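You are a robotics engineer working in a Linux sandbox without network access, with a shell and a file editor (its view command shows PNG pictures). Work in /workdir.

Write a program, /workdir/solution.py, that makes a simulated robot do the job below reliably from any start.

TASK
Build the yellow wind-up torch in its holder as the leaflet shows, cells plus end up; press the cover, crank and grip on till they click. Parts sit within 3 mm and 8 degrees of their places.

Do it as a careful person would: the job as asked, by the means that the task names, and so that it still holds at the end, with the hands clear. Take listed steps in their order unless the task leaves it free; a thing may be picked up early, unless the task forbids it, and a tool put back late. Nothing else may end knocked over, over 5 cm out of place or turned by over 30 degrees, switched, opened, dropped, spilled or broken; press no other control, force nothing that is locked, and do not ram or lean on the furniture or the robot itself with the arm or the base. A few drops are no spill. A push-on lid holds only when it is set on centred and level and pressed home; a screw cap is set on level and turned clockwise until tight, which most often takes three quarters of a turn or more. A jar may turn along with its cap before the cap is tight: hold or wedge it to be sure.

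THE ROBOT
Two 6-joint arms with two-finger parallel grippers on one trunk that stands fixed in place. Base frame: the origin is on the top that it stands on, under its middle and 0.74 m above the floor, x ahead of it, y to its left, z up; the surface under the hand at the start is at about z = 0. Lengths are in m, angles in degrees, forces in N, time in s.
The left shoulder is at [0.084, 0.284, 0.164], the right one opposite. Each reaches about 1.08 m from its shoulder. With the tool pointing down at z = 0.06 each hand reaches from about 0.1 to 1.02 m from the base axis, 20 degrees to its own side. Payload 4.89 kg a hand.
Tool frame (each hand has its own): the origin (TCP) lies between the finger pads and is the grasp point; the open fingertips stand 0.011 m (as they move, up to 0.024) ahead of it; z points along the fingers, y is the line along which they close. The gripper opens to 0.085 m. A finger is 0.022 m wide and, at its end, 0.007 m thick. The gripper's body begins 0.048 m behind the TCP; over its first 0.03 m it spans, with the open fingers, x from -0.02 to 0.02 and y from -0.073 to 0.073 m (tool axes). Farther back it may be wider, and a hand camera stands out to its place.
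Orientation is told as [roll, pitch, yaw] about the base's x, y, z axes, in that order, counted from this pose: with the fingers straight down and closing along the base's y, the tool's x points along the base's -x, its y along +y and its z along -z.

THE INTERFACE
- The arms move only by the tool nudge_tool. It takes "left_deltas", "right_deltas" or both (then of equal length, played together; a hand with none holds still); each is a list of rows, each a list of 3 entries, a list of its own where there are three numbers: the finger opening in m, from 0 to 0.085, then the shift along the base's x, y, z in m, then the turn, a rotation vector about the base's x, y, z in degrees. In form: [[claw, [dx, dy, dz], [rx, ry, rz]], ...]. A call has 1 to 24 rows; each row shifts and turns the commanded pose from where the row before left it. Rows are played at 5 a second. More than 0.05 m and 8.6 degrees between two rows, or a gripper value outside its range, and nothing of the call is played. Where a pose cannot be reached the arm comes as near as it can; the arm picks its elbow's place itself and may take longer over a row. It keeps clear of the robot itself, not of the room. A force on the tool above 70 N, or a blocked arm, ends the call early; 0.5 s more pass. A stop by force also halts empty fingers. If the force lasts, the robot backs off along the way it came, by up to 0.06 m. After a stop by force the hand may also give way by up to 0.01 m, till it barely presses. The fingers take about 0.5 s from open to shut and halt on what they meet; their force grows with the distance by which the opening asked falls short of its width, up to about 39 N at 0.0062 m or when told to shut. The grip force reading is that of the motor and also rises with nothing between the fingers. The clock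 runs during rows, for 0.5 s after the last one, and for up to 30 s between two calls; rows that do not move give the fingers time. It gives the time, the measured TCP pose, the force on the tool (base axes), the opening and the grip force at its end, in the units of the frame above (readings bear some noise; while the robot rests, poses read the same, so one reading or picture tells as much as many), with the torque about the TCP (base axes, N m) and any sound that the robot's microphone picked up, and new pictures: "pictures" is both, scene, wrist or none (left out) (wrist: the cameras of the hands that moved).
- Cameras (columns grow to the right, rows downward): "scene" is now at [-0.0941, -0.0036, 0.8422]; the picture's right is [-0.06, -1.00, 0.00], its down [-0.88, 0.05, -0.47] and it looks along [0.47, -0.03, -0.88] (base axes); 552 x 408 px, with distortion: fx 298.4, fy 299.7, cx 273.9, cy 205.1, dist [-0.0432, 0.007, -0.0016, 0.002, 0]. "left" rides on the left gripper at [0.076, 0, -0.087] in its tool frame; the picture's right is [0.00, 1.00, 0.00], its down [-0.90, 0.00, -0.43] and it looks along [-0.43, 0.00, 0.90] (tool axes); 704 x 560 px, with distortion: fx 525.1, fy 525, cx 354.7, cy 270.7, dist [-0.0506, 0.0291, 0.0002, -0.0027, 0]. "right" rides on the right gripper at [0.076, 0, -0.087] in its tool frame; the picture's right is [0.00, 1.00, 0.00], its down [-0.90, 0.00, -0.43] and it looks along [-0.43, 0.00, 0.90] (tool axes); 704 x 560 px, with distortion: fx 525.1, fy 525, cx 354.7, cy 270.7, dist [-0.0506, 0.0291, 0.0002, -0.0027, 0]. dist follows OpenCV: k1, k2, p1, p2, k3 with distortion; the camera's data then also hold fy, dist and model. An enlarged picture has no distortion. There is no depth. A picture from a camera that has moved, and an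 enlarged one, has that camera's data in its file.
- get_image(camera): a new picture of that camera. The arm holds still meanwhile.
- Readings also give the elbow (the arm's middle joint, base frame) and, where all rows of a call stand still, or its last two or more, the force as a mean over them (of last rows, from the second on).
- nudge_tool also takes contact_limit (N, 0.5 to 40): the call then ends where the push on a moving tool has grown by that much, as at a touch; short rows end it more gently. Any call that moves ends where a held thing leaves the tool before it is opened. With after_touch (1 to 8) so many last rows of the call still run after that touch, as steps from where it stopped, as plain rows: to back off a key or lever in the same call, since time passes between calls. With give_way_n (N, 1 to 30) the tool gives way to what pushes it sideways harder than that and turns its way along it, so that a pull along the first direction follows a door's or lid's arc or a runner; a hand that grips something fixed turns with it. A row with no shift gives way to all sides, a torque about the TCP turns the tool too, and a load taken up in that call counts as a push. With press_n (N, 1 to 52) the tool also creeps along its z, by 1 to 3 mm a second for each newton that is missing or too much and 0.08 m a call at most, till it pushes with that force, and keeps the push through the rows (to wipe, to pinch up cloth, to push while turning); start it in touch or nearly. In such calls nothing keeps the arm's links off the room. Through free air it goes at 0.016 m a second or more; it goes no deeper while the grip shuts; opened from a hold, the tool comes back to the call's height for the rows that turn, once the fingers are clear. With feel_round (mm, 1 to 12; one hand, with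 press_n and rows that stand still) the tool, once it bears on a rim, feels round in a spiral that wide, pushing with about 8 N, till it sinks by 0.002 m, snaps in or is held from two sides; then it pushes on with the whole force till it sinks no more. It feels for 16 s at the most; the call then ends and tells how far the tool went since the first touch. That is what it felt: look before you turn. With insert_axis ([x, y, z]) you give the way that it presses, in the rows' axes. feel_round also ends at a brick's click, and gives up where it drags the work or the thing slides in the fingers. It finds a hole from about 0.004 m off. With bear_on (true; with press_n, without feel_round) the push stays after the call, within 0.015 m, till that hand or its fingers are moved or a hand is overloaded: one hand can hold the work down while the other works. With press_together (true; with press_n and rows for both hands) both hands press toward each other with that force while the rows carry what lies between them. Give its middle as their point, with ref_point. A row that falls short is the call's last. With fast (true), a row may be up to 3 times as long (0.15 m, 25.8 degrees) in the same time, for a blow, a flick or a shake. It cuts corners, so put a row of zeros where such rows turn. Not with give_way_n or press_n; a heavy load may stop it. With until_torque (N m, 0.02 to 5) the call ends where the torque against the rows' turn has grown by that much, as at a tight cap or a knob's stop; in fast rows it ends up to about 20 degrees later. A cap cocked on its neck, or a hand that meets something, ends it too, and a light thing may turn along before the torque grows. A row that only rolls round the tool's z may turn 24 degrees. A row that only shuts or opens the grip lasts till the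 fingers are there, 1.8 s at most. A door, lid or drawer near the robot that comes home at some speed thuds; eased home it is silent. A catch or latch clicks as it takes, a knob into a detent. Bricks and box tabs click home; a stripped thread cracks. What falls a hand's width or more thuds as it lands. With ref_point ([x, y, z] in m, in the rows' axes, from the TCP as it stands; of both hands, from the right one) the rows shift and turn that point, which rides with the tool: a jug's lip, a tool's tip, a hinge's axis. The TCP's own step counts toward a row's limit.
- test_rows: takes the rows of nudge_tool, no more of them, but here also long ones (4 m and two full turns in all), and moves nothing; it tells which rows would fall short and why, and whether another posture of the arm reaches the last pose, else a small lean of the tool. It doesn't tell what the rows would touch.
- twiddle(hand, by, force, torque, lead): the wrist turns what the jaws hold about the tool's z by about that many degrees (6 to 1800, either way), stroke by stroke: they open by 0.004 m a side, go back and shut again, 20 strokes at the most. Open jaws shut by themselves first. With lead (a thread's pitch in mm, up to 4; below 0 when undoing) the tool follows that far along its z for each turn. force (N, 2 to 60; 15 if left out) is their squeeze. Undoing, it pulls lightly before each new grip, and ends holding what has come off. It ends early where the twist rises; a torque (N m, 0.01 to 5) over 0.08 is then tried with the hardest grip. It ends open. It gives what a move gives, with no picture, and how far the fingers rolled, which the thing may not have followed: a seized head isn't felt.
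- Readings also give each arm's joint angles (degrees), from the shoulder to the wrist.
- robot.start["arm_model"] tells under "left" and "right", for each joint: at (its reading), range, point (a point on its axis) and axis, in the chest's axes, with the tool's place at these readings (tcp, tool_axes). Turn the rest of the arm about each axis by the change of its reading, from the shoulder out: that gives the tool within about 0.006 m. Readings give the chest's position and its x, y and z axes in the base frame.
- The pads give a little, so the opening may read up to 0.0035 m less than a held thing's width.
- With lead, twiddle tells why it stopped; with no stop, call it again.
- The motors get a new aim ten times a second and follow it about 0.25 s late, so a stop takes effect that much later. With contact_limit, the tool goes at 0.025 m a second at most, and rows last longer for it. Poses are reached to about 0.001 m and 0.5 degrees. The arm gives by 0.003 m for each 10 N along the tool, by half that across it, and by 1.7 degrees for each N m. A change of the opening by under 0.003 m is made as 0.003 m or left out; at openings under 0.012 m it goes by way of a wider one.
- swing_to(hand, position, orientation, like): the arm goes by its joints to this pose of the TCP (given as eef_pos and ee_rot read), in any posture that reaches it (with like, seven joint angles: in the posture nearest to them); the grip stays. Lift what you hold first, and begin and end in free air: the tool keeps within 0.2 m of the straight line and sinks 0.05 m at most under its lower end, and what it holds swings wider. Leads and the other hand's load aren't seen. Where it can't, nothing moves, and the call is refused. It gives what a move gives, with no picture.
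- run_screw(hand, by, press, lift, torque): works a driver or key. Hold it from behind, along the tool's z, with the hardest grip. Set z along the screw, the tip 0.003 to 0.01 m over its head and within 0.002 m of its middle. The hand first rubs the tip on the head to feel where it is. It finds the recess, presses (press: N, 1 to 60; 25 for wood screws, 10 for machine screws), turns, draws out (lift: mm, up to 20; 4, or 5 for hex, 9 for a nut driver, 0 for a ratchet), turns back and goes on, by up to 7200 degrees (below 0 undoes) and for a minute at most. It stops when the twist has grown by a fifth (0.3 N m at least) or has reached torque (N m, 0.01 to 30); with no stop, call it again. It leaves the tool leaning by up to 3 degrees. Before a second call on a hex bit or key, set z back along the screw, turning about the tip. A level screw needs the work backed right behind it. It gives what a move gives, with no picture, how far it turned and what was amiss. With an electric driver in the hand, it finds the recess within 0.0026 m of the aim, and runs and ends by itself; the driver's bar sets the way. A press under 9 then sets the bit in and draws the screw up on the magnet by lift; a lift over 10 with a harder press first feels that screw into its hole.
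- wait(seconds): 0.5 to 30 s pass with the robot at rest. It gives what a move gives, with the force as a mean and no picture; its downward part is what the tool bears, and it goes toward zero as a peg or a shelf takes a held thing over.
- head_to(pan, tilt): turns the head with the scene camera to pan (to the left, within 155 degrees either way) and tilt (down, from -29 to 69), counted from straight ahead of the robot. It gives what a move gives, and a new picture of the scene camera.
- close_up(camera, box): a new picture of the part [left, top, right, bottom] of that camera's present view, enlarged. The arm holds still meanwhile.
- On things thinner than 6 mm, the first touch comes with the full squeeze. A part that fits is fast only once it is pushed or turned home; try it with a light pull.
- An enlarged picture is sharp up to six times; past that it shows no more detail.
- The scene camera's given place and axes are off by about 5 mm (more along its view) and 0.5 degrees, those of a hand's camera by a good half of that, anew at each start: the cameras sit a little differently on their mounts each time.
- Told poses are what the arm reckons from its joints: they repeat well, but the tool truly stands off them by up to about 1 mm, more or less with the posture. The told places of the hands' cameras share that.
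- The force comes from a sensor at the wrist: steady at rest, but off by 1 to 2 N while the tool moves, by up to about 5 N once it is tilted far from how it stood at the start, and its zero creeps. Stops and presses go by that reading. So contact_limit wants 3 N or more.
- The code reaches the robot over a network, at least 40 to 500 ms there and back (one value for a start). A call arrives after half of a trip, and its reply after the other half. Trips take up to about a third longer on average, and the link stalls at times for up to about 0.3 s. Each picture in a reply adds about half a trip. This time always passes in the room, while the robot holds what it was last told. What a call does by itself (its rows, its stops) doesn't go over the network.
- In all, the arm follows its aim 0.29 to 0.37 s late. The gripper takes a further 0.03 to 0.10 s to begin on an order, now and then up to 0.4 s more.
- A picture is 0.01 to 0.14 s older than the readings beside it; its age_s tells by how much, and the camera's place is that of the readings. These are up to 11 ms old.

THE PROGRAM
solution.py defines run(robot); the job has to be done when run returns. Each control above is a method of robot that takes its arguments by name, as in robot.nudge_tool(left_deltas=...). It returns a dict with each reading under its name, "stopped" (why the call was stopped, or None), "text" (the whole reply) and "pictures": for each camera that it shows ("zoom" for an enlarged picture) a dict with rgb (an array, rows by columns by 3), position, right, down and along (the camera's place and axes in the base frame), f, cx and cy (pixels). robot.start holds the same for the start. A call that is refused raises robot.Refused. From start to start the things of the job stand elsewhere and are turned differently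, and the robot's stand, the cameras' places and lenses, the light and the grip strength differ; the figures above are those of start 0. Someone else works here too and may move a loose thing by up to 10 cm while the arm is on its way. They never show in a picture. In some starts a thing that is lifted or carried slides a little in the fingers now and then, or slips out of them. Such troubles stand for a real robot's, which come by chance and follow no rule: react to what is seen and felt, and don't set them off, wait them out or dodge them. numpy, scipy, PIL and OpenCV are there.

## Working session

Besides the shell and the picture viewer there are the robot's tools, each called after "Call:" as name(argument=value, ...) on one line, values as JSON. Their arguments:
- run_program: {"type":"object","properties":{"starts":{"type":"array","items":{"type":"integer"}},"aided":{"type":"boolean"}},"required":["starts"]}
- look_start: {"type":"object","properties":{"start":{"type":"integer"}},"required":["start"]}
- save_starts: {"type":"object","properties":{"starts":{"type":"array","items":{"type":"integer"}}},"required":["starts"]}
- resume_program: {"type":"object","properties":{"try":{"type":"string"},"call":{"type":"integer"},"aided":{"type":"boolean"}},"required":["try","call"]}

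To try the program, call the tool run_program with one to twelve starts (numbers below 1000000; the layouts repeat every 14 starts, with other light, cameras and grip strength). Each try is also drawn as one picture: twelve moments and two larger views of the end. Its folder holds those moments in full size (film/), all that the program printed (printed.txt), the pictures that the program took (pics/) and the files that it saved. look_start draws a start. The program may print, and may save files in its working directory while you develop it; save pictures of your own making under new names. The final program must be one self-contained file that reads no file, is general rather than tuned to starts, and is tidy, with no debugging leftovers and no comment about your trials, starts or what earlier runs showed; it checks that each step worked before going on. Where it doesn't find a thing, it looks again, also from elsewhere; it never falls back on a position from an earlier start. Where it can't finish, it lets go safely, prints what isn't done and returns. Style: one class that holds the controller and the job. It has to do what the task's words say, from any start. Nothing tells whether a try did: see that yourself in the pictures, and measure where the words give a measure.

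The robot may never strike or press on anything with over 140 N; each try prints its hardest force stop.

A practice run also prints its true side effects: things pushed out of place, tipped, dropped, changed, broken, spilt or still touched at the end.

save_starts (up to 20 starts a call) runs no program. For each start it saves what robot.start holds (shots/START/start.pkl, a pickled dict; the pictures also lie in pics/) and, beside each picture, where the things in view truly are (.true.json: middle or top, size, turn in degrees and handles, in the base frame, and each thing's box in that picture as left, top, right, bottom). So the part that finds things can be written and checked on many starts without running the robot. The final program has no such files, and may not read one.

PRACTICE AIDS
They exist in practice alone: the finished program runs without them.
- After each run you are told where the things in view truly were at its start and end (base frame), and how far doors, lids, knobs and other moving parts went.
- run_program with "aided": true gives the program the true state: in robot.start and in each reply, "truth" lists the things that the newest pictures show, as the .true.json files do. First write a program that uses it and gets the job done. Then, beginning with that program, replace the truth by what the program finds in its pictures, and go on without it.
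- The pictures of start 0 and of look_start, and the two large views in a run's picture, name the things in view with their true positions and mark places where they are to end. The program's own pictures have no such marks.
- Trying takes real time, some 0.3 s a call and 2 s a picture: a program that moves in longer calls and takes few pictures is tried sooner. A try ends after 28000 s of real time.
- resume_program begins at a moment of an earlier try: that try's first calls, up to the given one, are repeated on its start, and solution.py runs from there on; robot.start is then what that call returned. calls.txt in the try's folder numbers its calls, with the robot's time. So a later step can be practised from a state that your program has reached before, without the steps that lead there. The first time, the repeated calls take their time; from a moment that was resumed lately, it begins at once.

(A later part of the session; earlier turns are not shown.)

```bash
cd /workdir && cat src/10_head.py src/20_arm.py src/30_shapes.py
```

```text
"""Builds the wind-up torch in its holder, step by step as the leaflet shows.

Poses are 4 x 4 matrices in the base frame. A hand's frame has its origin at the TCP, z up along
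the fingers and y along their closing line. One arm works while the other is parked out of the way.
"""
import itertools
from types import SimpleNamespace

import cv2
import numpy as np
from scipy import ndimage
from scipy.optimize import least_squares
from scipy.spatial.transform import Rotation

DEBUG = False
MM = 0.001
UP = np.array([0.0, 0.0, 1.0])
HANDS = ("left", "right")


def frame(position=(0, 0, 0), yaw=0.0, pitch=0.0, roll=0.0):
    pose = np.eye(4)
    pose[:3, :3] = Rotation.from_euler("xyz", [roll, pitch, yaw], degrees=True).as_matrix()
    pose[:3, 3] = position
    return pose


def moved(pose, shift):
    result = pose.copy()
    result[:3, 3] += shift
    return result


def apply(pose, points):
    return np.asarray(points) @ pose[:3, :3].T + pose[:3, 3]


def inverse(pose):
    return np.linalg.inv(pose)


def yaw_of(pose):
    return np.degrees(np.arctan2(pose[1, 0], pose[0, 0]))


def tilt_of(pose):
    return np.degrees(np.arccos(np.clip(pose[2, 2], -1, 1)))


def wrapped(angle, period=360.0):
    return (angle + period / 2) % period - period / 2


def unit(vectors):
    return vectors / (np.linalg.norm(vectors, axis=-1, keepdims=True) + 1e-12)


def difference(pose, goal):
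    """The shift and the rotation vector (degrees) that take pose to goal."""
    turn = Rotation.from_matrix(goal[:3, :3] @ pose[:3, :3].T).as_rotvec(degrees=True)
    return goal[:3, 3] - pose[:3, 3], turn


# The arms. The right one is described; the left one is its mirror image. A "state" of an arm is
# (x, y, z of the TCP, pitch of the last link, fifth joint, sixth joint): it fixes the posture too.

MIRROR = {"left": np.array([1.0, -1.0, 1.0]), "right": np.ones(3)}
ARM_BASE = np.array([0.06, -0.42, 0.164])
UPPER_ARM, FOREARM, WRIST_OFFSET, WRIST_LINK, HAND_LENGTH = 0.425, 0.392, 0.134, 0.1, 0.242
JOINT_LIMITS = np.array([[-165, -90, 6, -64.5, -165, -172], [165, 108, 161, 270, 165, 172]])
PARKED = np.array([85.0, 0.0, 12.0, 12.0, 90.0, 0.0])
FULL_OPENING = 0.085
STIFFNESS = 3000.0
SHIFT_GRID, TURN_GRID = MM, 0.5
STATE_WEIGHTS = np.array([1, 1, 1, 0.005, 0.005, 0.0012])
STILL = (np.zeros(3), np.zeros(3))

# Joint waypoints from the parked pose down to the middle of the table: wrist outward, wrist flipped.
WAY_OUT = {False: np.array([[42, 0, 58, 35, 90, 0], [52, 0, 128, 128, 90, 0]], float),
           True: np.array([[42, 0, 58, 35, 90, 0], [35, 0, 85, -62, -90, 0], [40, 0, 102, -62, -90, 0],
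                           [41, 11, 114, -55, -90, 0]], float)}


def on_grid(values, grid):
    """The motors' aims come in whole steps; a step is taken only where it clearly helps."""
    return grid * np.sign(values) * np.floor(np.abs(values) / grid + 0.42)


def tip_depth(opening):
    """How far the fingertips stand beyond the TCP at an opening."""
    return np.sqrt(0.0572 ** 2 - (opening / 2 - 0.0052) ** 2) - 0.0330


def arm_links(hand, joints):
    """Capsules (from, to, radius) of the arm and the hand's poses, for rows of joint angles."""
    j = np.radians(np.atleast_2d(joints)).T[:, :, None]
    out = np.hstack([np.cos(j[0]), np.sin(j[0]), 0 * j[0]])
    side = np.cross(UP, out)

    def along(angle):
        return np.sin(angle) * out + np.cos(angle) * UP

    base = ARM_BASE + 0 * out
    elbow = base + UPPER_ARM * along(j[1])
    wrist = elbow + FOREARM * along(j[1] + j[2])
    pitch = j[1] + j[2] - j[3]
    link = along(pitch + np.pi / 2)
    knuckle = wrist + WRIST_OFFSET * side
    flange = knuckle + WRIST_LINK * link
    z = np.sin(j[4]) * along(pitch) - np.cos(j[4]) * side
    x = np.cos(j[5]) * link - np.sin(j[5]) * np.cross(z, link)
    mirror = MIRROR[hand]
    poses = np.tile(np.eye(4), (len(out), 1, 1))
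    poses[:, :3, :3] = np.stack([x, np.cross(z, x), z], axis=2) * np.outer(mirror, mirror)
    poses[:, :3, 3] = (flange - HAND_LENGTH * z) * mirror
    capsules = [(base, base + 0.145 * side, 0.066), (base + 0.138 * side, elbow + 0.138 * side, 0.052),
                (elbow + 0.005 * side, elbow + 0.16 * side, 0.062), (elbow, wrist, 0.046),
                (wrist - 0.015 * side, knuckle, 0.044), (knuckle - 0.02 * link, flange, 0.044),
                (flange + 0.02 * z, flange - 0.14 * z, 0.042)]
    return [(a * mirror, b * mirror, r) for a, b, r in capsules], poses


def state_from_joints(hand, joints):
    position = arm_links(hand, joints)[1][0, :3, 3]
    return np.array([*position, joints[1] + joints[2] - joints[3], joints[4], joints[5]])


def joints_from_states(hand, states):
    """Rows of joint angles; NaN where a state is out of reach."""
    states = np.atleast_2d(states)
    x, y, z = (states[:, :3] * MIRROR[hand] - ARM_BASE).T
    pitch, fifth = np.radians(states[:, 3:5]).T
    lateral = WRIST_OFFSET + HAND_LENGTH * np.cos(fifth)
    with np.errstate(invalid="ignore"):
        out = np.sqrt(x * x + y * y - lateral ** 2)
        first = np.arctan2(y, x) - np.arctan2(lateral, out)
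        out = out + HAND_LENGTH * np.sin(fifth) * np.sin(pitch) - WRIST_LINK * np.cos(pitch)
        up = z + HAND_LENGTH * np.sin(fifth) * np.cos(pitch) + WRIST_LINK * np.sin(pitch)
        bend = np.arccos((out ** 2 + up ** 2 - UPPER_ARM ** 2 - FOREARM ** 2) / (2 * UPPER_ARM * FOREARM))
    lean = np.arctan2(out, up) - np.arctan2(FOREARM * np.sin(bend), UPPER_ARM + FOREARM * np.cos(bend))
    joints = np.column_stack([np.degrees([first, lean, bend, lean + bend - pitch]).T, states[:, 4:]])
    joints[~((joints >= JOINT_LIMITS[0]) & (joints <= JOINT_LIMITS[1])).all(axis=1)] = np.nan
    return joints


def state_from_pose(hand, pose, flipped):
    """The state that reaches a pose with the wrist outward or, if flipped, folded inward."""
    mirror = MIRROR[hand]
    x, _, z = (pose[:3, :3] * np.outer(mirror, mirror)).T
    flange = pose[:3, 3] * mirror + HAND_LENGTH * z - ARM_BASE
    first = np.arctan2(flange[1], flange[0]) - np.arcsin(min(1, WRIST_OFFSET / np.hypot(*flange[:2])))
    out = np.array([np.cos(first), np.sin(first), 0])
    side = np.cross(UP, out)
    fifth = np.arccos(-z @ side) * (-1 if flipped else 1)
    upright = (z + np.cos(fifth) * side) / np.sin(fifth)
    link = np.cross(side, upright)
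    pitch = wrapped(np.degrees(np.arctan2(upright @ out, upright[2])) - 90) + 90
    sixth = -np.arctan2(x @ np.cross(z, link), x @ link)
    return np.array([*pose[:3, 3], pitch, np.degrees(fifth), np.degrees(sixth)])


def hand_spheres(opening):
    """Rows of x, y, z, radius in the hand's frame that cover the fingers, knuckles and camera, and how far
    each may reach into the zones round the robot's body."""
    tip, half = -tip_depth(opening), opening / 2
    spheres = [(-0.082, 0, 0.103, 0.03, 0.019), (-0.05, 0, 0.125, 0.025, 0.019), (0.036, 0, 0.1, 0.026, 0.019)]
    coupler = np.linspace((half + 0.026, tip + 0.049), (0.058 + 0.04 * opening, 0.063 + 0.26 * opening), 4)
    for side in (-1, 1):
        spheres += [(x, side * (half + 0.0036), tip + z, 0.0042, 0.014)
                    for x in (-0.0075, 0, 0.0075) for z in (0.0036, 0.013, 0.023)]
        spheres += [(0, side * (half + 0.009), tip + 0.013, 0.007, 0.014),
                    (0, side * (half + 0.012), tip + 0.027, 0.009, 0.014), (0, side * 0.021, 0.073, 0.023, 0)]
        spheres += [(x, side * y, z, 0.009, 0)
                    for x in (-0.007, 0.007) for y, z in [(half + 0.007, tip + 0.042), *coupler]]
    return np.array(spheres)


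def way_up(pose):
    """The poses by which a hand leaves with a part: straight up at first, then back along its fingers."""
    lifted = moved(pose, 0.012 * UP)
    return [pose, lifted, moved(lifted, 0.038 * np.append(pose[:2, 2], 1))]


def capsule_spheres(capsules, count=7):
    share = np.linspace(0, 1, count)[None, :, None]
    centres = np.concatenate([a[:, None] + share * (b - a)[:, None] for a, b, _ in capsules], axis=1)
    return centres, np.repeat([r for _, _, r in capsules], count)


def slab(pose, size, rounding=0.0, margin=0.0):
    """An obstacle: a box about a pose whose four upright edges are rounded."""
    return np.array([*inverse(pose)[:3].ravel(), *(np.array(size) / 2), rounding, margin])


def rod(start, end, radius, margin=0.0):
    start, end = np.array(start, float), np.array(end, float)
    pose = frame((start + end) / 2)
    pose[:3, :3] = Rotation.align_vectors([end - start], [UP])[0].as_matrix()
    return slab(pose, (2 * radius, 2 * radius, np.linalg.norm(end - start)), radius, margin)


def capsule(start, end, radius):
    return rod(start, end, 0, radius)


def slab_distances(slabs, points):
    """Signed distances, less the margins, of points (..., 3) from each slab: (..., slabs)."""
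    slabs = np.asarray(slabs)
    into = slabs[:, :12].reshape(-1, 4)
    local = np.abs(points @ into[:, :3].T + into[:, 3]).reshape(*points.shape[:-1], len(slabs), 3)
    x, y, z = np.moveaxis(local - slabs[:, 12:15], -1, 0)
    x, y = x + slabs[:, 15], y + slabs[:, 15]
    flat = np.hypot(np.maximum(x, 0), np.maximum(y, 0)) + np.minimum(np.maximum(x, y), 0) - slabs[:, 15]
    return np.hypot(np.maximum(flat, 0), np.maximum(z, 0)) + np.minimum(np.maximum(flat, z), 0) - slabs[:, 16]


MAST = [rod((0, 0, 0), (0, 0, 0.058), 0.05, 0.006), rod((0, 0, 0), (0, 0, 0.09), 0.04, 0.006),
        slab(frame((-0.018, 0, 0.096)), (0.174, 0.053, 0.021), 0.004, 0.004),
        slab(frame((-0.075, 0, 0.11)), (0.066, 0.066, 0.04), 0.03, 0.008),
        rod((0, 0, 0.1), (-0.14, 0, 0.84), 0.018, 0.01), slab(frame((-0.13, 0, 0.87)), (0.16, 0.13, 0.12), 0, 0.01)]


def body_zones(hand):
    """The zones round the mast, the pedestals and the other, parked arm that an arm's controller keeps out of."""
    shoulder, upper_arm = [(a[0], b[0]) for a, b, _ in arm_links(HANDS[hand == "left"], PARKED)[0][:2]]
    feet = [ARM_BASE * mirror * (1, 1, 0) for mirror in (MIRROR[hand] * (1, -1, 1), MIRROR[hand])]
    return np.array([rod((0, 0, 0), (0, 0, 0.055), 0.063), rod((0, 0, 0), (0, 0, 0.103), 0.042),
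                     capsule((-0.006, 0, 0.1), (-0.14, 0, 0.84), 0.014), capsule(*shoulder, 0.087),
                     capsule(*upper_arm, 0.065), *(rod(foot, foot + 0.086 * UP, 0.109) for foot in feet)])


ZONES = {hand: body_zones(hand) for hand in HANDS}


def zone_gaps(hand, centres, radii):
    """The gaps of an arm's spheres from those zones and, from the wrist on, from its own shoulder and upper arm."""
    gaps = slab_distances(ZONES[hand], centres)
    gaps[:, :28, -1] = 1
    gaps = gaps.min(axis=2)
    shoulder = centres[:, :1] + 1.06 * (centres[:, :7] - centres[:, :1])
    for link, radius in ((shoulder, 0.088), (centres[:, 7:14], 0.082)):
        own = np.linalg.norm(centres[:, 28:, None] - link[:, None], axis=3).min(axis=2) - radius
        gaps[:, 28:] = np.minimum(gaps[:, 28:], own)
    return (gaps - radii).min(axis=1)


def bay_round(holder):
    """The walls behind and beside the holder, which is bolted to the table, and the cartons along them."""
    return [slab(holder @ frame((0, 0.57, 0)), (4, 0.2, 4), 0, 0.02), slab(holder @ frame((0.645, 0, 0)), (0.2, 4, 4), 0, 0.015),
            slab(holder @ frame((0, 0.39, 0)), (4, 0.22, 0.28), 0, 0.01),
            slab(holder @ frame((-1.2, 0.35, 0)), (1, 0.3, 0.6), 0, 0.01)]


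# Shapes, given in mm. Each is a mesh: its edges (two ends and the two faces' normals) and triangles.

def circle(radius, count=36):
    angles = np.linspace(0, 2 * np.pi, count, endpoint=False)
    return radius * np.column_stack([np.cos(angles), np.sin(angles)])


def rectangle(length, width):
    return np.array([(1, 1), (-1, 1), (-1, -1), (1, -1)]) * (length / 2, width / 2)


def torch_outline(inset=0.0):
    corners = []
    for quarter, corner in enumerate(rectangle(145, 56)):
        radius = 6.0 if corner[0] > 0 else 14.0
        arc = np.roll(circle(max(radius - inset, 0.5), 24), -6 * quarter, axis=0)[:7]
        corners.append(corner - np.sign(corner) * max(radius, inset + 0.5) + arc)
    return np.vstack(corners)


def loft(levels, at=(0, 0)):
    """The skin over a series of (outline, height), running up the outside and on inward."""
    rings = MM * np.array([np.column_stack([outline + at, np.full(len(outline), z)]) for outline, z in levels])
    ahead = np.roll(rings, -1, axis=1)
    normals = unit(unit(np.cross(ahead[1:] - rings[:-1], rings[1:] - ahead[:-1]) * 1e6))
    below = np.concatenate([0 * normals[:1] - UP, normals])
    above = np.concatenate([normals, 0 * normals[:1] - UP])
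    edges = np.concatenate([np.stack([rings, ahead, below, above], axis=2),
                            np.stack([rings[:-1], rings[1:], np.roll(normals, 1, axis=1), normals], axis=2)])
    triangles = np.concatenate([np.stack([rings[:-1], ahead[:-1], ahead[1:]], axis=2),
                                np.stack([rings[:-1], ahead[1:], rings[1:]], axis=2)])
    return SimpleNamespace(edges=edges.reshape(-1, 4, 3), triangles=triangles.reshape(-1, 3, 3))


def prism(outline, low, high, at=(0, 0)):
    return loft([(outline, low), (outline, high), (0 * outline + outline.mean(axis=0), high)], at)


def lathe(profile, at=(0, 0), count=36):
    return loft([(circle(radius, count), z) for radius, z in profile], at)


def block(levels, at=(0, 0)):
    """A closed loft over rectangles, given as (length, width, height)."""
    levels = [*levels, (0, 0, levels[-1][2])]
    return loft([(rectangle(length, width), z) for length, width, z in levels], at)


def joined(*shapes):
    return SimpleNamespace(edges=np.concatenate([shape.edges for shape in shapes]),
                           triangles=np.concatenate([shape.triangles for shape in shapes]))


def placed(shape, pose):
    edges = shape.edges @ pose[:3, :3].T
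    edges[:, :2] += pose[:3, 3]
    return SimpleNamespace(edges=edges, triangles=apply(pose, shape.triangles))


def cogs(teeth, low, high, smooth=False):
    """A toothed wheel or, if smooth, the disc that it looks like from afar."""
    if smooth:
        return prism(circle(0.3 * teeth + 0.2), low, high)
    angles = 2 * np.pi / teeth * (np.arange(teeth)[:, None] + (-0.34, -0.14, 0.14, 0.34)).ravel()
    radii = 0.3 * teeth + np.tile((-0.55, 0.65, 0.65, -0.55), teeth)
    return prism(radii[:, None] * np.column_stack([np.cos(angles), np.sin(angles)]), low, high)


def without_edges(shape):
    return SimpleNamespace(edges=shape.edges[:0], triangles=shape.triangles)


def cloud_of(shape):
    """Points about 2 mm apart on a shape's creases, and more sparsely on its faces."""
    start, end, first, second = np.moveaxis(shape.edges, 1, 0)
    counts = np.ceil(np.linalg.norm(end - start, axis=1) / (2 * MM) * ((first * second).sum(axis=1) < 0.87))
    points = [np.linspace(a, b, int(count) + 1) for a, b, count in zip(start, end, counts) if count]
    a, b, c = np.moveaxis(shape.triangles, 1, 0)
    areas = np.linalg.norm(np.cross(b - a, c - a), axis=1) / 2
    random = np.random.default_rng(0)
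    faces = shape.triangles[random.choice(len(areas), int(areas.sum() / 12e-6), p=areas / areas.sum())]
    points = np.vstack([*points, np.einsum("ni,nij->nj", random.dirichlet([1, 1, 1], len(faces)), faces)])
    return points[np.unique(np.rint(points / MM), axis=0, return_index=True)[1]]


# A finger's pad, carrier and knuckle: half width, inner and outer face from the pad's face, height over
# the tip, and how the outer face slopes from there.
FINGER = np.array([(11, 0, 7.2, 0, 0), (7.5, 6, 10.2, 3.5, 470), (15, 0, 33, 33, 0)]) * MM


def finger_distances(points, narrowest, widest):
    """Signed distances of points in the hand's frame from the fingers, between two openings."""
    x, y, z = np.abs(points[:, :1]), np.abs(points[:, 1:2]), points[:, 2:] + tip_depth(narrowest)
    half_width, inner, outer, rise, slope = FINGER.T
    beyond = y - widest / 2 - outer - slope * np.maximum(z - rise, 0)
    gaps = np.stack([x - half_width, np.maximum(narrowest / 2 + inner - y, beyond), rise - z])
    return (np.linalg.norm(np.maximum(gaps, 0), axis=0) + np.minimum(gaps.max(axis=0), 0)).min(axis=1)


def pads_shape(opening):
    half, tip = opening / MM / 2, -tip_depth(opening) / MM
    return joined(*(prism(rectangle(22, outer - inner), tip + 3.5, tip + 37.5, (-0.5, side * (half + (inner + outer) / 2)))
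                    for side in (-1, 1) for inner, outer in ((0, 1.5), (1.5, 6.5))))


def finger_triangles(opening):
    half, tip = opening / MM / 2, -tip_depth(opening) / MM
    return np.concatenate([
        prism(rectangle(2 * half_width, outer - inner + 4 * (slope > 0)), tip + rise, 70,
              (0, side * (half + (inner + outer) / 2 + 2 * (slope > 0)))).triangles
        for half_width, inner, outer, rise, slope in FINGER / MM for side in (-1, 1)])
```

```bash
cd /workdir && cat src/35_parts.py
```

```text
# The things of the job. Each one's frame has its origin on its underside and x toward the lens end.

PINS = {"white gear": (-42.0, 6.4, 14), "blue gear": (-24.4, -5.3, 18), "red gear": (-3.4, 4.1, 22)}
CELL_ROWS = (16.4, -16.4, 0)

# Tints: brightness, redness and blueness beside the table's, and how much each of them varies.
GREY, PALE = ((-0.1, 0.05, -0.03), (0.45, 0.07, 0.07)), ((0.3, 0.07, -0.05), (0.3, 0.08, 0.08))
WHITE, BLACK = ((0.42, 0.08, -0.05), (0.2, 0.07, 0.07)), ((-0.75, 0.05, -0.03), (0.3, 0.12, 0.12))
RED, YELLOW = ((-0.3, 0.78, -0.1), (0.45, 0.25, 0.15)), ((0, 0.26, -1), (0.45, 0.15, 0.3))
BLUE, TEAL = ((-0.1, -0.26, 0.4), (0.4, 0.12, 0.15)), ((-0.17, -0.22, 0.06), (0.3, 0.08, 0.08))
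METAL, GREEN = ((0.42, 0.09, -0.06), (0.3, 0.07, 0.07)), ((-0.5, -0.2, -0.18), (0.35, 0.15, 0.12))
BRASS = ((-0.1, 0.25, -0.7), (0.5, 0.15, 0.3))


def holder_shape():
    lugs = [block([(16, 8.7, 8), (16, 8.7, 13.3), (13.3, 5.8, 16.2)], (x, y))
            for x in (55.85, -48.1) for y in (32.7, -32.7)]
    lugs += [block([(8.8, 20.1, 8), (8.8, 20.1, 13.3), (5.8, 17.2, 16.2)], (x, 0)) for x in (79.6, -74.8)]
    return joined(block([(200, 96, 0), (200, 96, 6.5), (198.6, 94.8, 8)]), *lugs,
                  prism(np.array([(39.8, -39), (20.2, -32), (20.2, -46)]), 8, 8.2))


def case_shape():
    def rib(x, y, length, width, top, lead=1.4):
        narrowed = [max(size - 1.2 * lead / 1.4, 0.4) for size in (length, width)]
        return block([(length, width, 3), (length, width, top - lead), (*narrowed, top)], (x, y))

    shapes = [loft([(torch_outline(), 0), (torch_outline(), 11), (torch_outline(3), 11), (torch_outline(3), 3),
                    (0 * torch_outline(), 3)]),
              lathe([(14.4, 3), (14.4, 8), (13.2, 8), (12.4, 6.5), (12.4, 3)], (-54.5, -8)),
              rib(34.3, 0, 1.7, 28, 9), rib(45, 0, 2.3, 28, 9), rib(62.3, 0, 1.5, 28, 9), rib(-68, 8.5, 2.8, 8, 17, 2.8)]
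    shapes += [lathe([(3.8, 3), (3.8, z), (1.5, z), (1.5, z + 8), (0.6, z + 9.6), (0, z + 9.6)], (x, y), 18)
               for x, y, z in PINS.values()]
    for y in CELL_ROWS:
        shapes += [lathe([(8.65, 3), (8.65, 9), (7.42, 9), (7.42, 3)], (24.5, y), 24),
                   prism(circle(4, 18), 3, 3.1, (24.5, y))]
    for side in (-1, 1):
        shapes += [rib(39.5, side * 18.55, 8, 2.3, 9), rib(54, side * 19.55, 13, 2.3, 9),
                   rib(66.4, side * 20.7, 5.9, 2.5, 16, 2.4), rib(-10.5, side * 23.4, 8, 2.8, 17, 2.8),
                   rib(39.5, side * 23.4, 8, 2.8, 17, 2.8)]
    return joined(*shapes)


def gear_shape(teeth, smooth=False):
    pinion = prism(circle(5.2), 3, 12)
    return joined(cogs(teeth, 0, 3, smooth), pinion if smooth else without_edges(pinion), prism(circle(1.72), 11.9, 12.01))


def red_gear_shape(teeth, smooth=False):
    return joined(cogs(teeth, 0, 3, smooth), lathe([(6, 3), (6, 11), (4, 11), (4, 23.6), (2.85, 25.5), (0, 25.5)]))


def dynamo_shape(teeth, smooth=False):
    return joined(lathe([(11.4, 0), (12.1, 0.8), (12.1, 9.3), (11.5, 10), (0, 10)]), cogs(teeth, 10, 20, smooth))


def rest_shape():
    ribs = [block([(3.2, 25, 4), (3.2, 25, 7.5), (1.8, 24, 9)], (x, 0)) for x in (-25.4, -14.6, 14.6, 25.4)]
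    return joined(prism(rectangle(68, 52), 0, 4), without_edges(joined(*ribs)))


def board_shape():
    return joined(prism(rectangle(8, 34), 0, 7), prism(rectangle(1.6, 33), 7, 20), prism(rectangle(8, 10), 16, 22),
                  lathe([(1.6, 22), (1.6, 26.8), (0.8, 28), (0, 28)], count=18))


def reflector_shape():
    return joined(prism(rectangle(14.8, 36), 0, 26), prism(np.array([(5.3, 0), (-4.7, 7.1), (-4.7, -7.1)]), 26, 26.1))


def cover_shape():
    return joined(loft([(torch_outline(), 0), (torch_outline(), 24), (torch_outline(1), 27), (0 * torch_outline(), 27)], (-0.3, 0)),
                  prism(circle(5.2), 26.9, 27.05, (-3.15, 4.1)), prism(circle(6.15), 26.9, 27.05, (39.75, 0)))


def crank_shape():
    end = np.roll(circle(6, 24), 8, axis=0)[:17] + (30, 0)
    return joined(lathe([(8, 0), (8, 10.35), (7, 11.4), (0, 11.4)]), prism(np.vstack([(4, -5.5), end, (4, 5.5)]), 0, 7),
                  lathe([(2.5, 7), (2.5, 14), (1.35, 15.2), (0, 15.2)], (30, 0), 18))


def cell_shape(smooth=False):
    body = lathe([(6.4, 0), (7.15, 0.75), (7.15, 14.9), (6.45, 15.6), (2, 15.6), (2, 17.1), (0, 17.1)])
    if smooth:
        return joined(without_edges(body), prism(circle(7.1), 15.2, 15.3))
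    return joined(body, lathe([(7.16, 10.8), (7.16, 10.81)]))


def kind(shape, tints, period=0, host="case", seat=(0, 0, 0), entry=0, holds=(), press=None, clicks=False,
         rough=None, teeth=0):
    """period: the turn that looks the same (0 if round). seat: its place on its host. entry: how far above
    that place it first meets its guides. holds: x, fingertip height, width, and the hand's yaw (None for any).
    press: x and height of the spot where it may be pushed home. rough: what it looks like from afar."""
    rough = rough or shape
    cloud = cloud_of(rough)
    return SimpleNamespace(
        shape=shape, rough=rough, tints=np.array(tints), cloud=cloud, low=cloud.min(axis=0), high=cloud.max(axis=0),
        large=cloud[:, 0].max() > 0.05, period=period, teeth=teeth, host=host, seat=frame(MM * np.array(seat)), entry=entry * MM, clicks=clicks,
        press=press and MM * np.array([press[0], 0, press[1]]),
        holds=[SimpleNamespace(x=x * MM, height=height * MM, width=width * MM, yaw=yaw, cost=rank + abs(x) / 10)
               for rank, (x, height, width, yaw) in enumerate(holds)])


def toothed(shape, teeth, tints, **traits):
    return kind(shape(teeth), tints, rough=shape(teeth, True), teeth=teeth, **traits)


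CELLS = [f"cell {number}" for number in (1, 2, 3)]
KINDS = {
    "holder": kind(holder_shape(), [TEAL], 360, None),
    "rest": kind(rest_shape(), [PALE, WHITE], 180, None),
    "case": kind(case_shape(), [GREY], 360, "holder", (2.45, 0, 8), 8.4,
                 [(x, 2.5, 56, 0) for x in (0, 18, -18, -27, 34)], (-3.4, 31.6)),
    **{name: kind(cell_shape(), [METAL, GREEN], seat=(24.5, y, 3), entry=6, rough=cell_shape(True),
                  holds=[(0, 7.5, 14, None), (0, 9.3, 14, None)], press=(0, 17.1)) for name, y in zip(CELLS, CELL_ROWS)},
    "dynamo": toothed(dynamo_shape, 13, [METAL, BRASS], seat=(-54.5, -8, 3), entry=5, holds=[(0, 11.8, 8, None)],
                      press=(0, 20)),
    **{name: toothed(gear_shape, teeth, [tint], seat=PINS[name], entry=9.6, holds=[(0, 5, 10, None)], press=(0, 12))
       for name, teeth, tint in (("white gear", 50, WHITE), ("blue gear", 53, BLUE))},
    "red gear": toothed(red_gear_shape, 60, [RED], seat=PINS["red gear"], entry=9.6, holds=[(0, 4.7, 12, None)],
                        press=(0, 25.5)),
    "board": kind(board_shape(), [BLACK, GREEN, BRASS, METAL], 180, seat=(39.5, 0, 3), entry=6,
                  holds=[(0, 17.9, 8, 90), (0, 15, 33, 0)]),
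    "button": kind(lathe([(5, 0), (5, 15.5), (3.2, 17.5), (0, 17.5)]), [RED], host="board", seat=(0, 0, 22), entry=6,
                   holds=[(0, 5, 10, None)]),
    "lens": kind(joined(prism(rectangle(5.6, 38), 0, 26.4), prism(rectangle(5.65, 38.05), 26.4, 28)), [PALE, WHITE], 180,
                 seat=(66.3, 0, 3), entry=13, holds=[(0, 16, 5.6, 90), (0, 17, 38, 0)], press=(0, 28)),
    "reflector": kind(reflector_shape(), [GREY, METAL], 360, seat=(53.9, 0, 3), entry=6, holds=[(-3, 16, 36, 0)],
                      press=(0, 26)),
    "cover": kind(cover_shape(), [YELLOW], 360, seat=(0, 0, 11), entry=12,
                  holds=[(x, 8, 56, 0) for x in (0, 20, -20, 40, -45)], press=(17, 27), clicks=True),
    "crank": kind(crank_shape(), [BLACK], 360, "red gear", (0, 0, 17), 8,
                  [(0, 2.5, 16, 0), (17, 2, 11, 0), (30, 8, 5, None)], (0, 11.4), True),
    "grip": kind(lathe([(7, 0), (7, 14), (5.5, 15.5), (0, 15.5)]), [YELLOW], host="crank", seat=(30, 0, 7), entry=8.2,
                 holds=[(0, 4, 14, None)], press=(0, 15.5), clicks=True),
}
SLOTS = [frame((0.02, 0, 0.004)), frame((-0.02, 0, 0.004))]
LOOKING_ORDER = ["cover", "case", "board", "lens", "rest", "red gear", "blue gear", "white gear", "crank", "reflector",
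                 "dynamo", "grip", "button", *CELLS]
STEPS = [name for name, entry in KINDS.items() if entry.host]
TAKING_PLAY, LEAVING_PLAY = 0.012, 0.004
TILTS = ((10, -10, 20, -20), (30, -30, 42, -42))
TABLE_AREA = np.array([(-0.12, -0.48), (0.46, 0.48)])


# What stands in the scene camera's way, and the lower part of the leaflet, which leans back along its x.
ROBOT_SHAPE = joined(lathe([(50, 0), (50, 55), (0, 55)]), prism(rectangle(174, 53), 86, 106, (-18, 0)),
                     loft([(circle(19), 100), (circle(19) + (-113, 0), 700)]),
                     *(lathe([(76, 0), (76, 30), (62, 60), (62, 240), (0, 240)], (60, y)) for y in (-420, 420)))
OFF_THE_TABLE = prism(rectangle(1400, 400), -1, 0, (0, -420))
LEAFLET_LEAN = frame(pitch=30)
LEAFLET = placed(prism(rectangle(2, 424), 0, 303, (1, 0)), LEAFLET_LEAN)
LEAFLET_FOOT = placed(prism(rectangle(2, 424), 0, 110, (1, 0)), LEAFLET_LEAN)
LEAFLET_FOOT.edges = LEAFLET_FOOT.edges[LEAFLET_FOOT.edges[:, :2, 2].min(axis=1) < 0.01]
```

```bash
cd /workdir && cat src/40_vision.py src/45_survey.py
```

```text
# Fitting shapes to pictures by their edges. A spread tells how freely a pose may move in its own axes
# (mm, then degrees).

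LEVEL, FREE = (2, 2, 0.05, 0.02, 0.02, 2), (3, 3, 3, 5, 5, 3)


def make_view(rgb, camera, focal, centre):
    """A picture without distortion, with its camera's pose and its colour gradients."""
    image = cv2.GaussianBlur(np.sqrt(rgb.astype(np.float32) + 4), (0, 0), 0.9)
    image *= 10 / np.median(image)
    slopes = [cv2.Sobel(image, cv2.CV_32F, dx, 1 - dx, scale=1 / 8) for dx in (1, 0)]
    return SimpleNamespace(rgb=rgb, camera=camera, focal=focal, centre=np.array(centre), slopes=slopes, hidden=[],
                           faint=max(0.03, 2.5 * float(np.median(np.linalg.norm(slopes[0], axis=2)))))


def reduced(view, factor):
    rgb = cv2.resize(view.rgb, None, fx=1 / factor, fy=1 / factor, interpolation=cv2.INTER_AREA)
    result = make_view(rgb, view.camera, view.focal / factor, (view.centre + 0.5) / factor - 0.5)
    result.hidden = view.hidden
    return result


def project(view, points):
    local = apply(inverse(view.camera), points)
    return local[..., :2] / np.maximum(local[..., 2:], MM) * view.focal + view.centre


def back_project(view, pixel, height):
    ray = view.camera[:3, :3] @ np.append((pixel - view.centre) / view.focal, 1)
    return view.camera[:3, 3] + ray * (height - view.camera[2, 3]) / ray[2]


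def pixel_size(view, point):
    return np.linalg.norm(point - view.camera[:3, 3]) / view.focal


def in_picture(view, pixels):
    return ((pixels > 3) & (pixels < np.array(view.rgb.shape[1::-1]) - 4)).all(axis=-1)


def sample(image, pixels):
    pixels = np.asarray(pixels, np.float32)
    return cv2.remap(image, pixels[..., 0], pixels[..., 1], cv2.INTER_LINEAR, borderMode=cv2.BORDER_CONSTANT)


def unhidden(eye, points, triangles):
    corners, rays = triangles - eye, points - eye
    corners = corners[np.abs(np.linalg.det(corners)) > 1e-13]
    u, v, w = np.linalg.inv(corners).transpose(2, 0, 1) @ rays.T
    return ~((np.minimum(np.minimum(u, v), w) >= 0) & (u + v + w > 1 + 0.3 * MM / np.linalg.norm(rays, axis=1))).any(0)


def edge_marks(view, shape, pose, count=500):
    """Points, in the shape's frame, along the creases and outlines that the view should show."""
    eye = apply(inverse(pose), view.camera[:3, 3])
    start, end, first, second = np.moveaxis(shape.edges, 1, 0)
    facing = [((eye - start) * normal).sum(axis=1) > 0 for normal in (first, second)]
    outline = facing[0] != facing[1]
    index = np.flatnonzero(outline | (facing[0] & ((first * second).sum(axis=1) < 0.87)))
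    ends = project(view, apply(pose, shape.edges[index, :2]))
    lengths = np.linalg.norm(ends[:, 1] - ends[:, 0], axis=1)
    near = (ends.max(axis=1) > 0).all(axis=1) & (ends.min(axis=1) < view.rgb.shape[1::-1]).all(axis=1)
    sums = np.cumsum(np.append(0, lengths * near))
    spots = np.arange(0.5, sums[-1], max(sums[-1] / count, 1.5))
    which = np.searchsorted(sums, spots) - 1
    index, share = index[which], (spots - sums[which]) / lengths[which]
    points = start[index] + share[:, None] * (end - start)[index]
    tangents = unit(ends[which, 1] - ends[which, 0])
    triangles = np.concatenate([shape.triangles, *(apply(inverse(pose), other) for other in view.hidden)])
    seen = in_picture(view, project(view, apply(pose, points))) & unhidden(eye, points, triangles)
    return SimpleNamespace(points=points[seen], normals=tangents[seen, ::-1] * (1, -1), index=index[seen],
                           share=share[seen], weights=np.where(outline[index[seen]], 1.0, 0.6))


def edge_strength(slopes, normals):
    """How strongly the picture changes along the normals, and not across them."""
    x, y = normals[..., :1], normals[..., 1:]
    return np.maximum(np.linalg.norm(slopes[0] * x + slopes[1] * y, axis=-1)
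                      - np.linalg.norm(slopes[1] * x - slopes[0] * y, axis=-1), 0)


def edge_offsets(view, marks, pose, reach):
    """For each mark the way in pixels to the likeliest edge, its weight, and the pixels per metre of shift."""
    points = apply(pose, marks.points)
    pixels = project(view, points)
    steps = np.arange(-reach - 1, reach + 2)
    spots = pixels[:, None] + steps[:, None] * marks.normals[:, None]
    strength = edge_strength([sample(slope, spots) for slope in view.slopes], marks.normals[:, None])
    before, middle, after = strength[:, :-2], strength[:, 1:-1], strength[:, 2:]
    clarity = middle ** 2 / (middle ** 2 + (2 * view.faint) ** 2) * ((middle > before) & (middle >= after))
    best = np.arange(len(points)), (clarity * np.exp(-(steps[1:-1] / reach) ** 2)).argmax(axis=1)
    bend = np.minimum(before[best] - 2 * middle[best] + after[best], -1e-9)
    offsets = steps[1:-1][best[1]] + np.clip(0.5 * (before[best] - after[best]) / bend, -0.5, 0.5)
    depth = (points - view.camera[:3, 3]) @ view.camera[:3, 2]
    gain = np.column_stack([marks.normals * view.focal, -((pixels - view.centre) * marks.normals).sum(axis=1)])
    weights = marks.weights * clarity[best] / (1 + (offsets / (0.4 * reach)) ** 2) ** 2
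    return SimpleNamespace(points=points, offsets=offsets, weights=weights, clarity=clarity[best],
                           gain=gain @ view.camera[:3, :3].T / depth[:, None])


def twisted(pose, twist):
    """A pose after a small shift and turn (radians) in its own axes."""
    change = frame(twist[:3])
    change[:3, :3] = Rotation.from_rotvec(twist[3:]).as_matrix()
    return pose @ change


def twist_gain(found, pose):
    axes = pose[:3, :3]
    return np.hstack([found.gain @ axes, np.cross(found.points - pose[:3, 3], found.gain) @ axes])


def support(views, shape, pose):
    """The share of a shape's visible edges that the views bear out."""
    hits = total = 1e-9
    for view in views:
        marks = edge_marks(view, shape, pose)
        if len(marks.points):
            found = edge_offsets(view, marks, pose, 3)
            hits += marks.weights @ (found.clarity * np.exp(-(found.offsets / 1.5) ** 2))
            total += marks.weights.sum()
    return hits / max(total, 20)


def refine(views, shape, pose, spread, reaches=(6, 4, 3, 2, 2)):
    """Draws a pose onto the views' edges."""
    scale = np.array(spread, float) * np.repeat([MM, np.pi / 180], 3)
    total = np.zeros(6)
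    for round_, reach in enumerate(np.repeat(reaches, 2)):
        if round_ % 4 == 0:
            marks = [edge_marks(view, shape, pose) for view in views]
        matrix, vector = 40 * np.eye(6), -40 * total
        for view, mark in zip(views, marks):
            if len(mark.points):
                found = edge_offsets(view, mark, pose, reach)
                gain = twist_gain(found, pose) * scale
                matrix += gain.T @ (gain * found.weights[:, None])
                vector += gain.T @ (found.offsets * found.weights)
        step = np.linalg.solve(matrix, vector)
        total += step
        pose = twisted(pose, step * scale)
    return pose


def edge_maps(view, directions=12):
    if not hasattr(view, "maps"):
        maps = []
        for normal in circle(1, 2 * directions)[:directions].astype(np.float32):
            strength = edge_strength(view.slopes, normal)
            clarity = strength ** 2 / (strength ** 2 + (2 * view.faint) ** 2)
            maps.append(clarity * strength / (cv2.dilate(strength, np.ones((3, 3))) + 1e-6))
        view.maps = np.array(maps)
    return view.maps


def search(view, shape, poses, reach):
    """The best of some poses after shifting each one level by up to reach (m), and its score."""
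    size = pixel_size(view, poses[0][:3, 3])
    if reach / size > 45:
        return search(reduced(view, 2), shape, poses, reach)
    span = int(np.ceil(reach / size))
    maps = np.pad(edge_maps(view), ((0, 0), (span, span), (span, span)), constant_values=0.1)
    best, away = (poses[0], 0.0), 0.02 * np.linspace(-1, 1, 2 * span + 1) ** 2
    for pose in poses:
        marks = edge_marks(view, shape, pose, 300)
        if len(marks.points) < 20:
            continue
        points = apply(pose, marks.points)
        bins = np.rint(np.arctan2(marks.normals[:, 1], marks.normals[:, 0]) / np.pi * len(maps)).astype(int) % len(maps)
        scores = sum(weight * maps[k, v:v + 2 * span + 1, u:u + 2 * span + 1]
                     for (u, v), k, weight in zip(np.rint(project(view, points)).astype(int), bins, marks.weights))
        scores = cv2.GaussianBlur(scores, (0, 0), 0.7) / marks.weights.sum() - away - away[:, None]
        if scores.max() > best[1]:
            shift = np.array(np.unravel_index(scores.argmax(), scores.shape))[::-1] - span
            middle = points.mean(axis=0)
            best = moved(pose, back_project(view, project(view, middle) + shift, middle[2]) - middle), scores.max()
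    return best


def coarsened(view, pose, size):
    """The view with pixels that span about size (mm) at a pose."""
    factor = size * MM / pixel_size(view, pose[:3, 3])
    return reduced(view, factor) if factor > 1.2 else view


def turned(pose, yaws):
    return [pose @ frame(yaw=yaw) for yaw in yaws]


def corners_of(entry, margin=0.0):
    extra = np.array([margin, margin, 0])
    return np.array(list(itertools.product(*zip(entry.low - extra, entry.high + extra))))


def turns_of(entry, limit, spacing=1.5 * MM):
    """Yaws within a limit, so close together that the thing's ends move by about the spacing."""
    if not entry.period:
        return [0.0]
    step = np.degrees(spacing / np.abs(corners_of(entry)[:, :2]).max())
    return step * np.arange(-round(limit / step), round(limit / step) + 1)


def settle(view, entry, pose, spread):
    """From a pose that is right to a millimetre or so to the exact one, and how well that fits."""
    medium = coarsened(view, pose, 0.22)
    close = pixel_size(view, pose[:3, 3]) < 0.3 * MM
    shape, teeth = (entry.shape, entry.teeth) if close else (entry.rough, 0)
    spread = np.array(spread) * (1, 1, 1, 1, 1, bool(entry.period or teeth))
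    pose = search(medium, shape, turned(pose, np.arange(-3, 3) * 60 / teeth if teeth else [0]), 1.5 * MM)[0]
    pose = refine([medium], shape, pose, spread, (3,) if teeth else (5, 4, 3))
    pose = search(view, shape, [pose], 0.5 * MM)[0]
    pose = refine([view], shape, pose, spread, (4, 3, 2, 2))
    return pose, support([medium], shape, pose)


def match(view, entry, pose, reach, turn, spread=LEVEL):
    """Finds a thing within reach (m) and turn (degrees) of a pose; gives its pose and how well that fits."""
    pose = search(coarsened(view, pose, 0.5), entry.rough, turned(pose, turns_of(entry, turn)), reach)[0]
    return settle(view, entry, pose, spread)


def fit_mount(mount, pads, sightings):
    """The camera's mount and the holder's level pose that best suit what the camera saw: the pose of the
    finger pads in its own frame, and pairs of the hand's pose and the holder's pose in its own frame."""
    first = sightings[0][0] @ mount @ sightings[0][1]

    def poses(values):
        return (twisted(mount, values[:6] * np.repeat([3 * MM, 0.007], 3)),
                frame((*(first[:2, 3] + values[6:8] * MM), 0), yaw_of(first) + values[8]))

    def misfit(values):
        trial, holder = poses(values)
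        errors = [values[:6], np.hstack(difference(trial @ pads, np.eye(4))) / (0.3 * MM, 0.1 * MM, 0.7 * MM, 1, 1, 0.3)]
        errors += [np.hstack(difference(hand @ trial @ seen, holder)) / np.repeat([0.3 * MM, 0.4], 3)
                   for hand, seen in sightings]
        return np.concatenate(errors)

    return poses(least_squares(misfit, np.zeros(9), loss="soft_l1", f_scale=2).x)


def camera_of(picture):
    camera = frame(picture["position"])
    camera[:3, :3] = Rotation.from_matrix(np.transpose([picture[k] for k in ("right", "down", "along")])).as_matrix()
    return camera


def enlarge(robot, name, lens, camera, points):
    """An enlarged view that holds some points, as far as the camera sees them."""
    size = np.array(lens["rgb"].shape[1::-1])
    pixels = project(SimpleNamespace(camera=camera, focal=lens["f"], centre=np.array([lens["cx"], lens["cy"]])), points)
    low, high = np.clip(pixels.min(axis=0), 0, size), np.clip(pixels.max(axis=0), 0, size)
    half = size / 2 * np.clip(((high - low + 8) / size).max(), 1 / (6 if name == "scene" else 3.5), 1)
    middle = np.clip((low + high) / 2, half, size - half)
    picture = robot.close_up(camera=name, box=[int(v) for v in (*(middle - half), *(middle + half))])["pictures"]["zoom"]
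    return make_view(picture["rgb"], camera, picture["f"], (picture["cx"], picture["cy"]))


# Finding things anywhere on the table.

def overhead(views, low, high, size=0.7 * MM):
    """One view straight down on a stretch of the table, from views that were taken from the same place.
    Its tints are brightness, redness and blueness, as logarithms of their ratios to the table's."""
    camera = frame(views[0].camera[:3, 3], roll=180)
    x, y = np.meshgrid(np.arange(low[0], high[0], size), np.arange(high[1], low[1], -size))
    rgb, inside = np.zeros((*x.shape, 3), np.uint8), np.zeros(x.shape)
    for view in views:
        view = coarsened(view, frame(view.camera[:3, 3] * (1, 1, 0)), 0.7 * size / MM)
        pixels = project(view, np.dstack([x, y, 0 * x]))
        margin = np.minimum(pixels, np.array(view.rgb.shape[1::-1]) - 1 - pixels).min(axis=2)
        rgb[margin > inside] = sample(view.rgb, pixels)[margin > inside]
        inside = np.maximum(inside, margin)
    rgb[inside <= 0] = np.median(rgb[inside > 0], axis=0)
    view = make_view(rgb, camera, camera[2, 3] / size, ((camera[0, 3] - low[0]) / size, (high[1] - camera[1, 3]) / size))
    logs = np.log(cv2.GaussianBlur(rgb.astype(np.float32), (0, 0), 0.8) + 12)
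    logs -= np.median(logs[inside > 0], axis=0)
    view.tints = np.dstack([logs.mean(axis=2), logs[..., 0] - logs[..., 1], logs[..., 2] - logs[..., 1]])
    view.free = ndimage.binary_erosion(inside > 0, iterations=3)
    return view


def silhouette(view, triangles, margin=0.0):
    """The pixels that some triangles cover, widened by a margin (m)."""
    mask = np.zeros(view.rgb.shape[:2], np.uint8)
    for corners in np.rint(project(view, triangles)).clip(-9999, 9999).astype(np.int32):
        cv2.fillConvexPoly(mask, corners, 1)
    return cv2.distanceTransform(1 - mask, cv2.DIST_L2, 3) <= margin * view.focal / view.camera[2, 3]


def hide(view, triangles, margin):
    """Marks something as known: it may hide other things, and none of them is looked for there."""
    view.hidden = [*view.hidden, triangles]
    view.free &= ~silhouette(view, triangles, margin)


def likeness(tints, entry):
    return np.max([np.exp(-(((tints - mean) / scatter) ** 2).sum(axis=-1) / 2) for mean, scatter in entry.tints], axis=0)


def guesses(view, entry, count=6):
    """Rough poses of a thing at the spots of an overhead view where its colour is strongest."""
    length, middle = (entry.high - entry.low)[:2].max(), (entry.high + entry.low) / 2
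    span = length * view.focal / view.camera[2, 3]
    cue = likeness(view.tints, entry) * view.free
    if likeness(np.zeros(3), entry) > 0.01:
        cue *= cv2.dilate(edge_maps(view).max(axis=0), np.ones((5, 5))) ** 3
    cue = cv2.GaussianBlur(cue, (0, 0), span / 4)
    peaks = np.argwhere((cue == ndimage.maximum_filter(cue, int(0.7 * span))) & (cue > 0.03))
    for peak in sorted(peaks, key=lambda peak: -cue[tuple(peak)])[:count]:
        spot = frame(back_project(view, peak[::-1], middle[2]) * (1, 1, 0))
        yaws = turns_of(entry, entry.period / 2, max(1.5 * MM, length / 45))
        poses = [pose @ frame(-middle * (1, 1, 0)) for pose in turned(spot, yaws)]
        yield search(coarsened(view, spot, length / MM / 70), entry.rough, poses, length / 4 + 4 * MM)[0]


def match_either_way(view, entry, pose, reach, turn, spread=LEVEL):
    """Like match, but a thing with unlike ends may also lie the other way round."""
    fits = [match(view, entry, pose, reach, turn, spread)]
    if entry.period == 360:
        other = fits[0][0] @ frame((entry.low + entry.high) * (1, 1, 0), 180)
        fits.append(match(view, entry, other, 8 * MM, 3, spread))
    if DEBUG and len(fits) > 1: DEBUG.append(('ways', fits[0][1], fits[1][1]))
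    return max(fits, key=lambda fit: fit[1])


def recognise(view, entry, poses, spread=LEVEL):
    """The best of some rough poses, made exact, at which a thing's edges and colours are there; else None."""
    best, best_merit = None, 0.0
    for pose in poses:
        pose, score = match_either_way(view, entry, pose, 3 * MM, 3, spread)
        covered = silhouette(view, apply(pose, entry.rough.triangles))
        seen = covered & view.free
        colour = likeness(view.tints[seen], entry).mean() if seen.sum() > 0.2 * covered.sum() else 0
        merit = score * min(1.0, colour / 0.4)
        if DEBUG: DEBUG.append((pose, score, colour, merit))
        if merit > max(0.4, best_merit):
            best, best_merit = pose, merit
        if best_merit > 0.62 and not DEBUG:
            break
    return best


def find_holder(view):
    """The holder's pose; its height, which follows from its size, tells how far off the camera's height is."""
    entry, spread = KINDS["holder"], (3, 3, 8, 0.02, 0.02, 2)
    pose = recognise(view, entry, guesses(view, entry))
    if pose is None:
        return None
    spots = [back_project(view, project(view, pose[:3, 3]), height * MM) for height in (-20, -10, 0, 10, 20)]
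    fits = [match_either_way(view, entry, frame(spot, yaw_of(pose)), 2 * MM, 0, spread) for spot in spots]
    return max(fits, key=lambda fit: fit[1])[0]


def find_leaflet(wide, holder):
    """The leaflet stands at the holder's side and faces it; its pose is that of its lower edge."""
    seed = holder @ frame((0, 0.21, 0), 90)
    view = overhead([wide], seed[:2, 3] - 0.4, seed[:2, 3] + 0.4, 3 * MM)
    view.hidden = [ROBOT_SHAPE.triangles]
    pose, score = search(view, LEAFLET_FOOT, turned(seed, np.arange(-14, 14.1, 0.7)), 0.1)
    return pose if score > 0.35 else None
```

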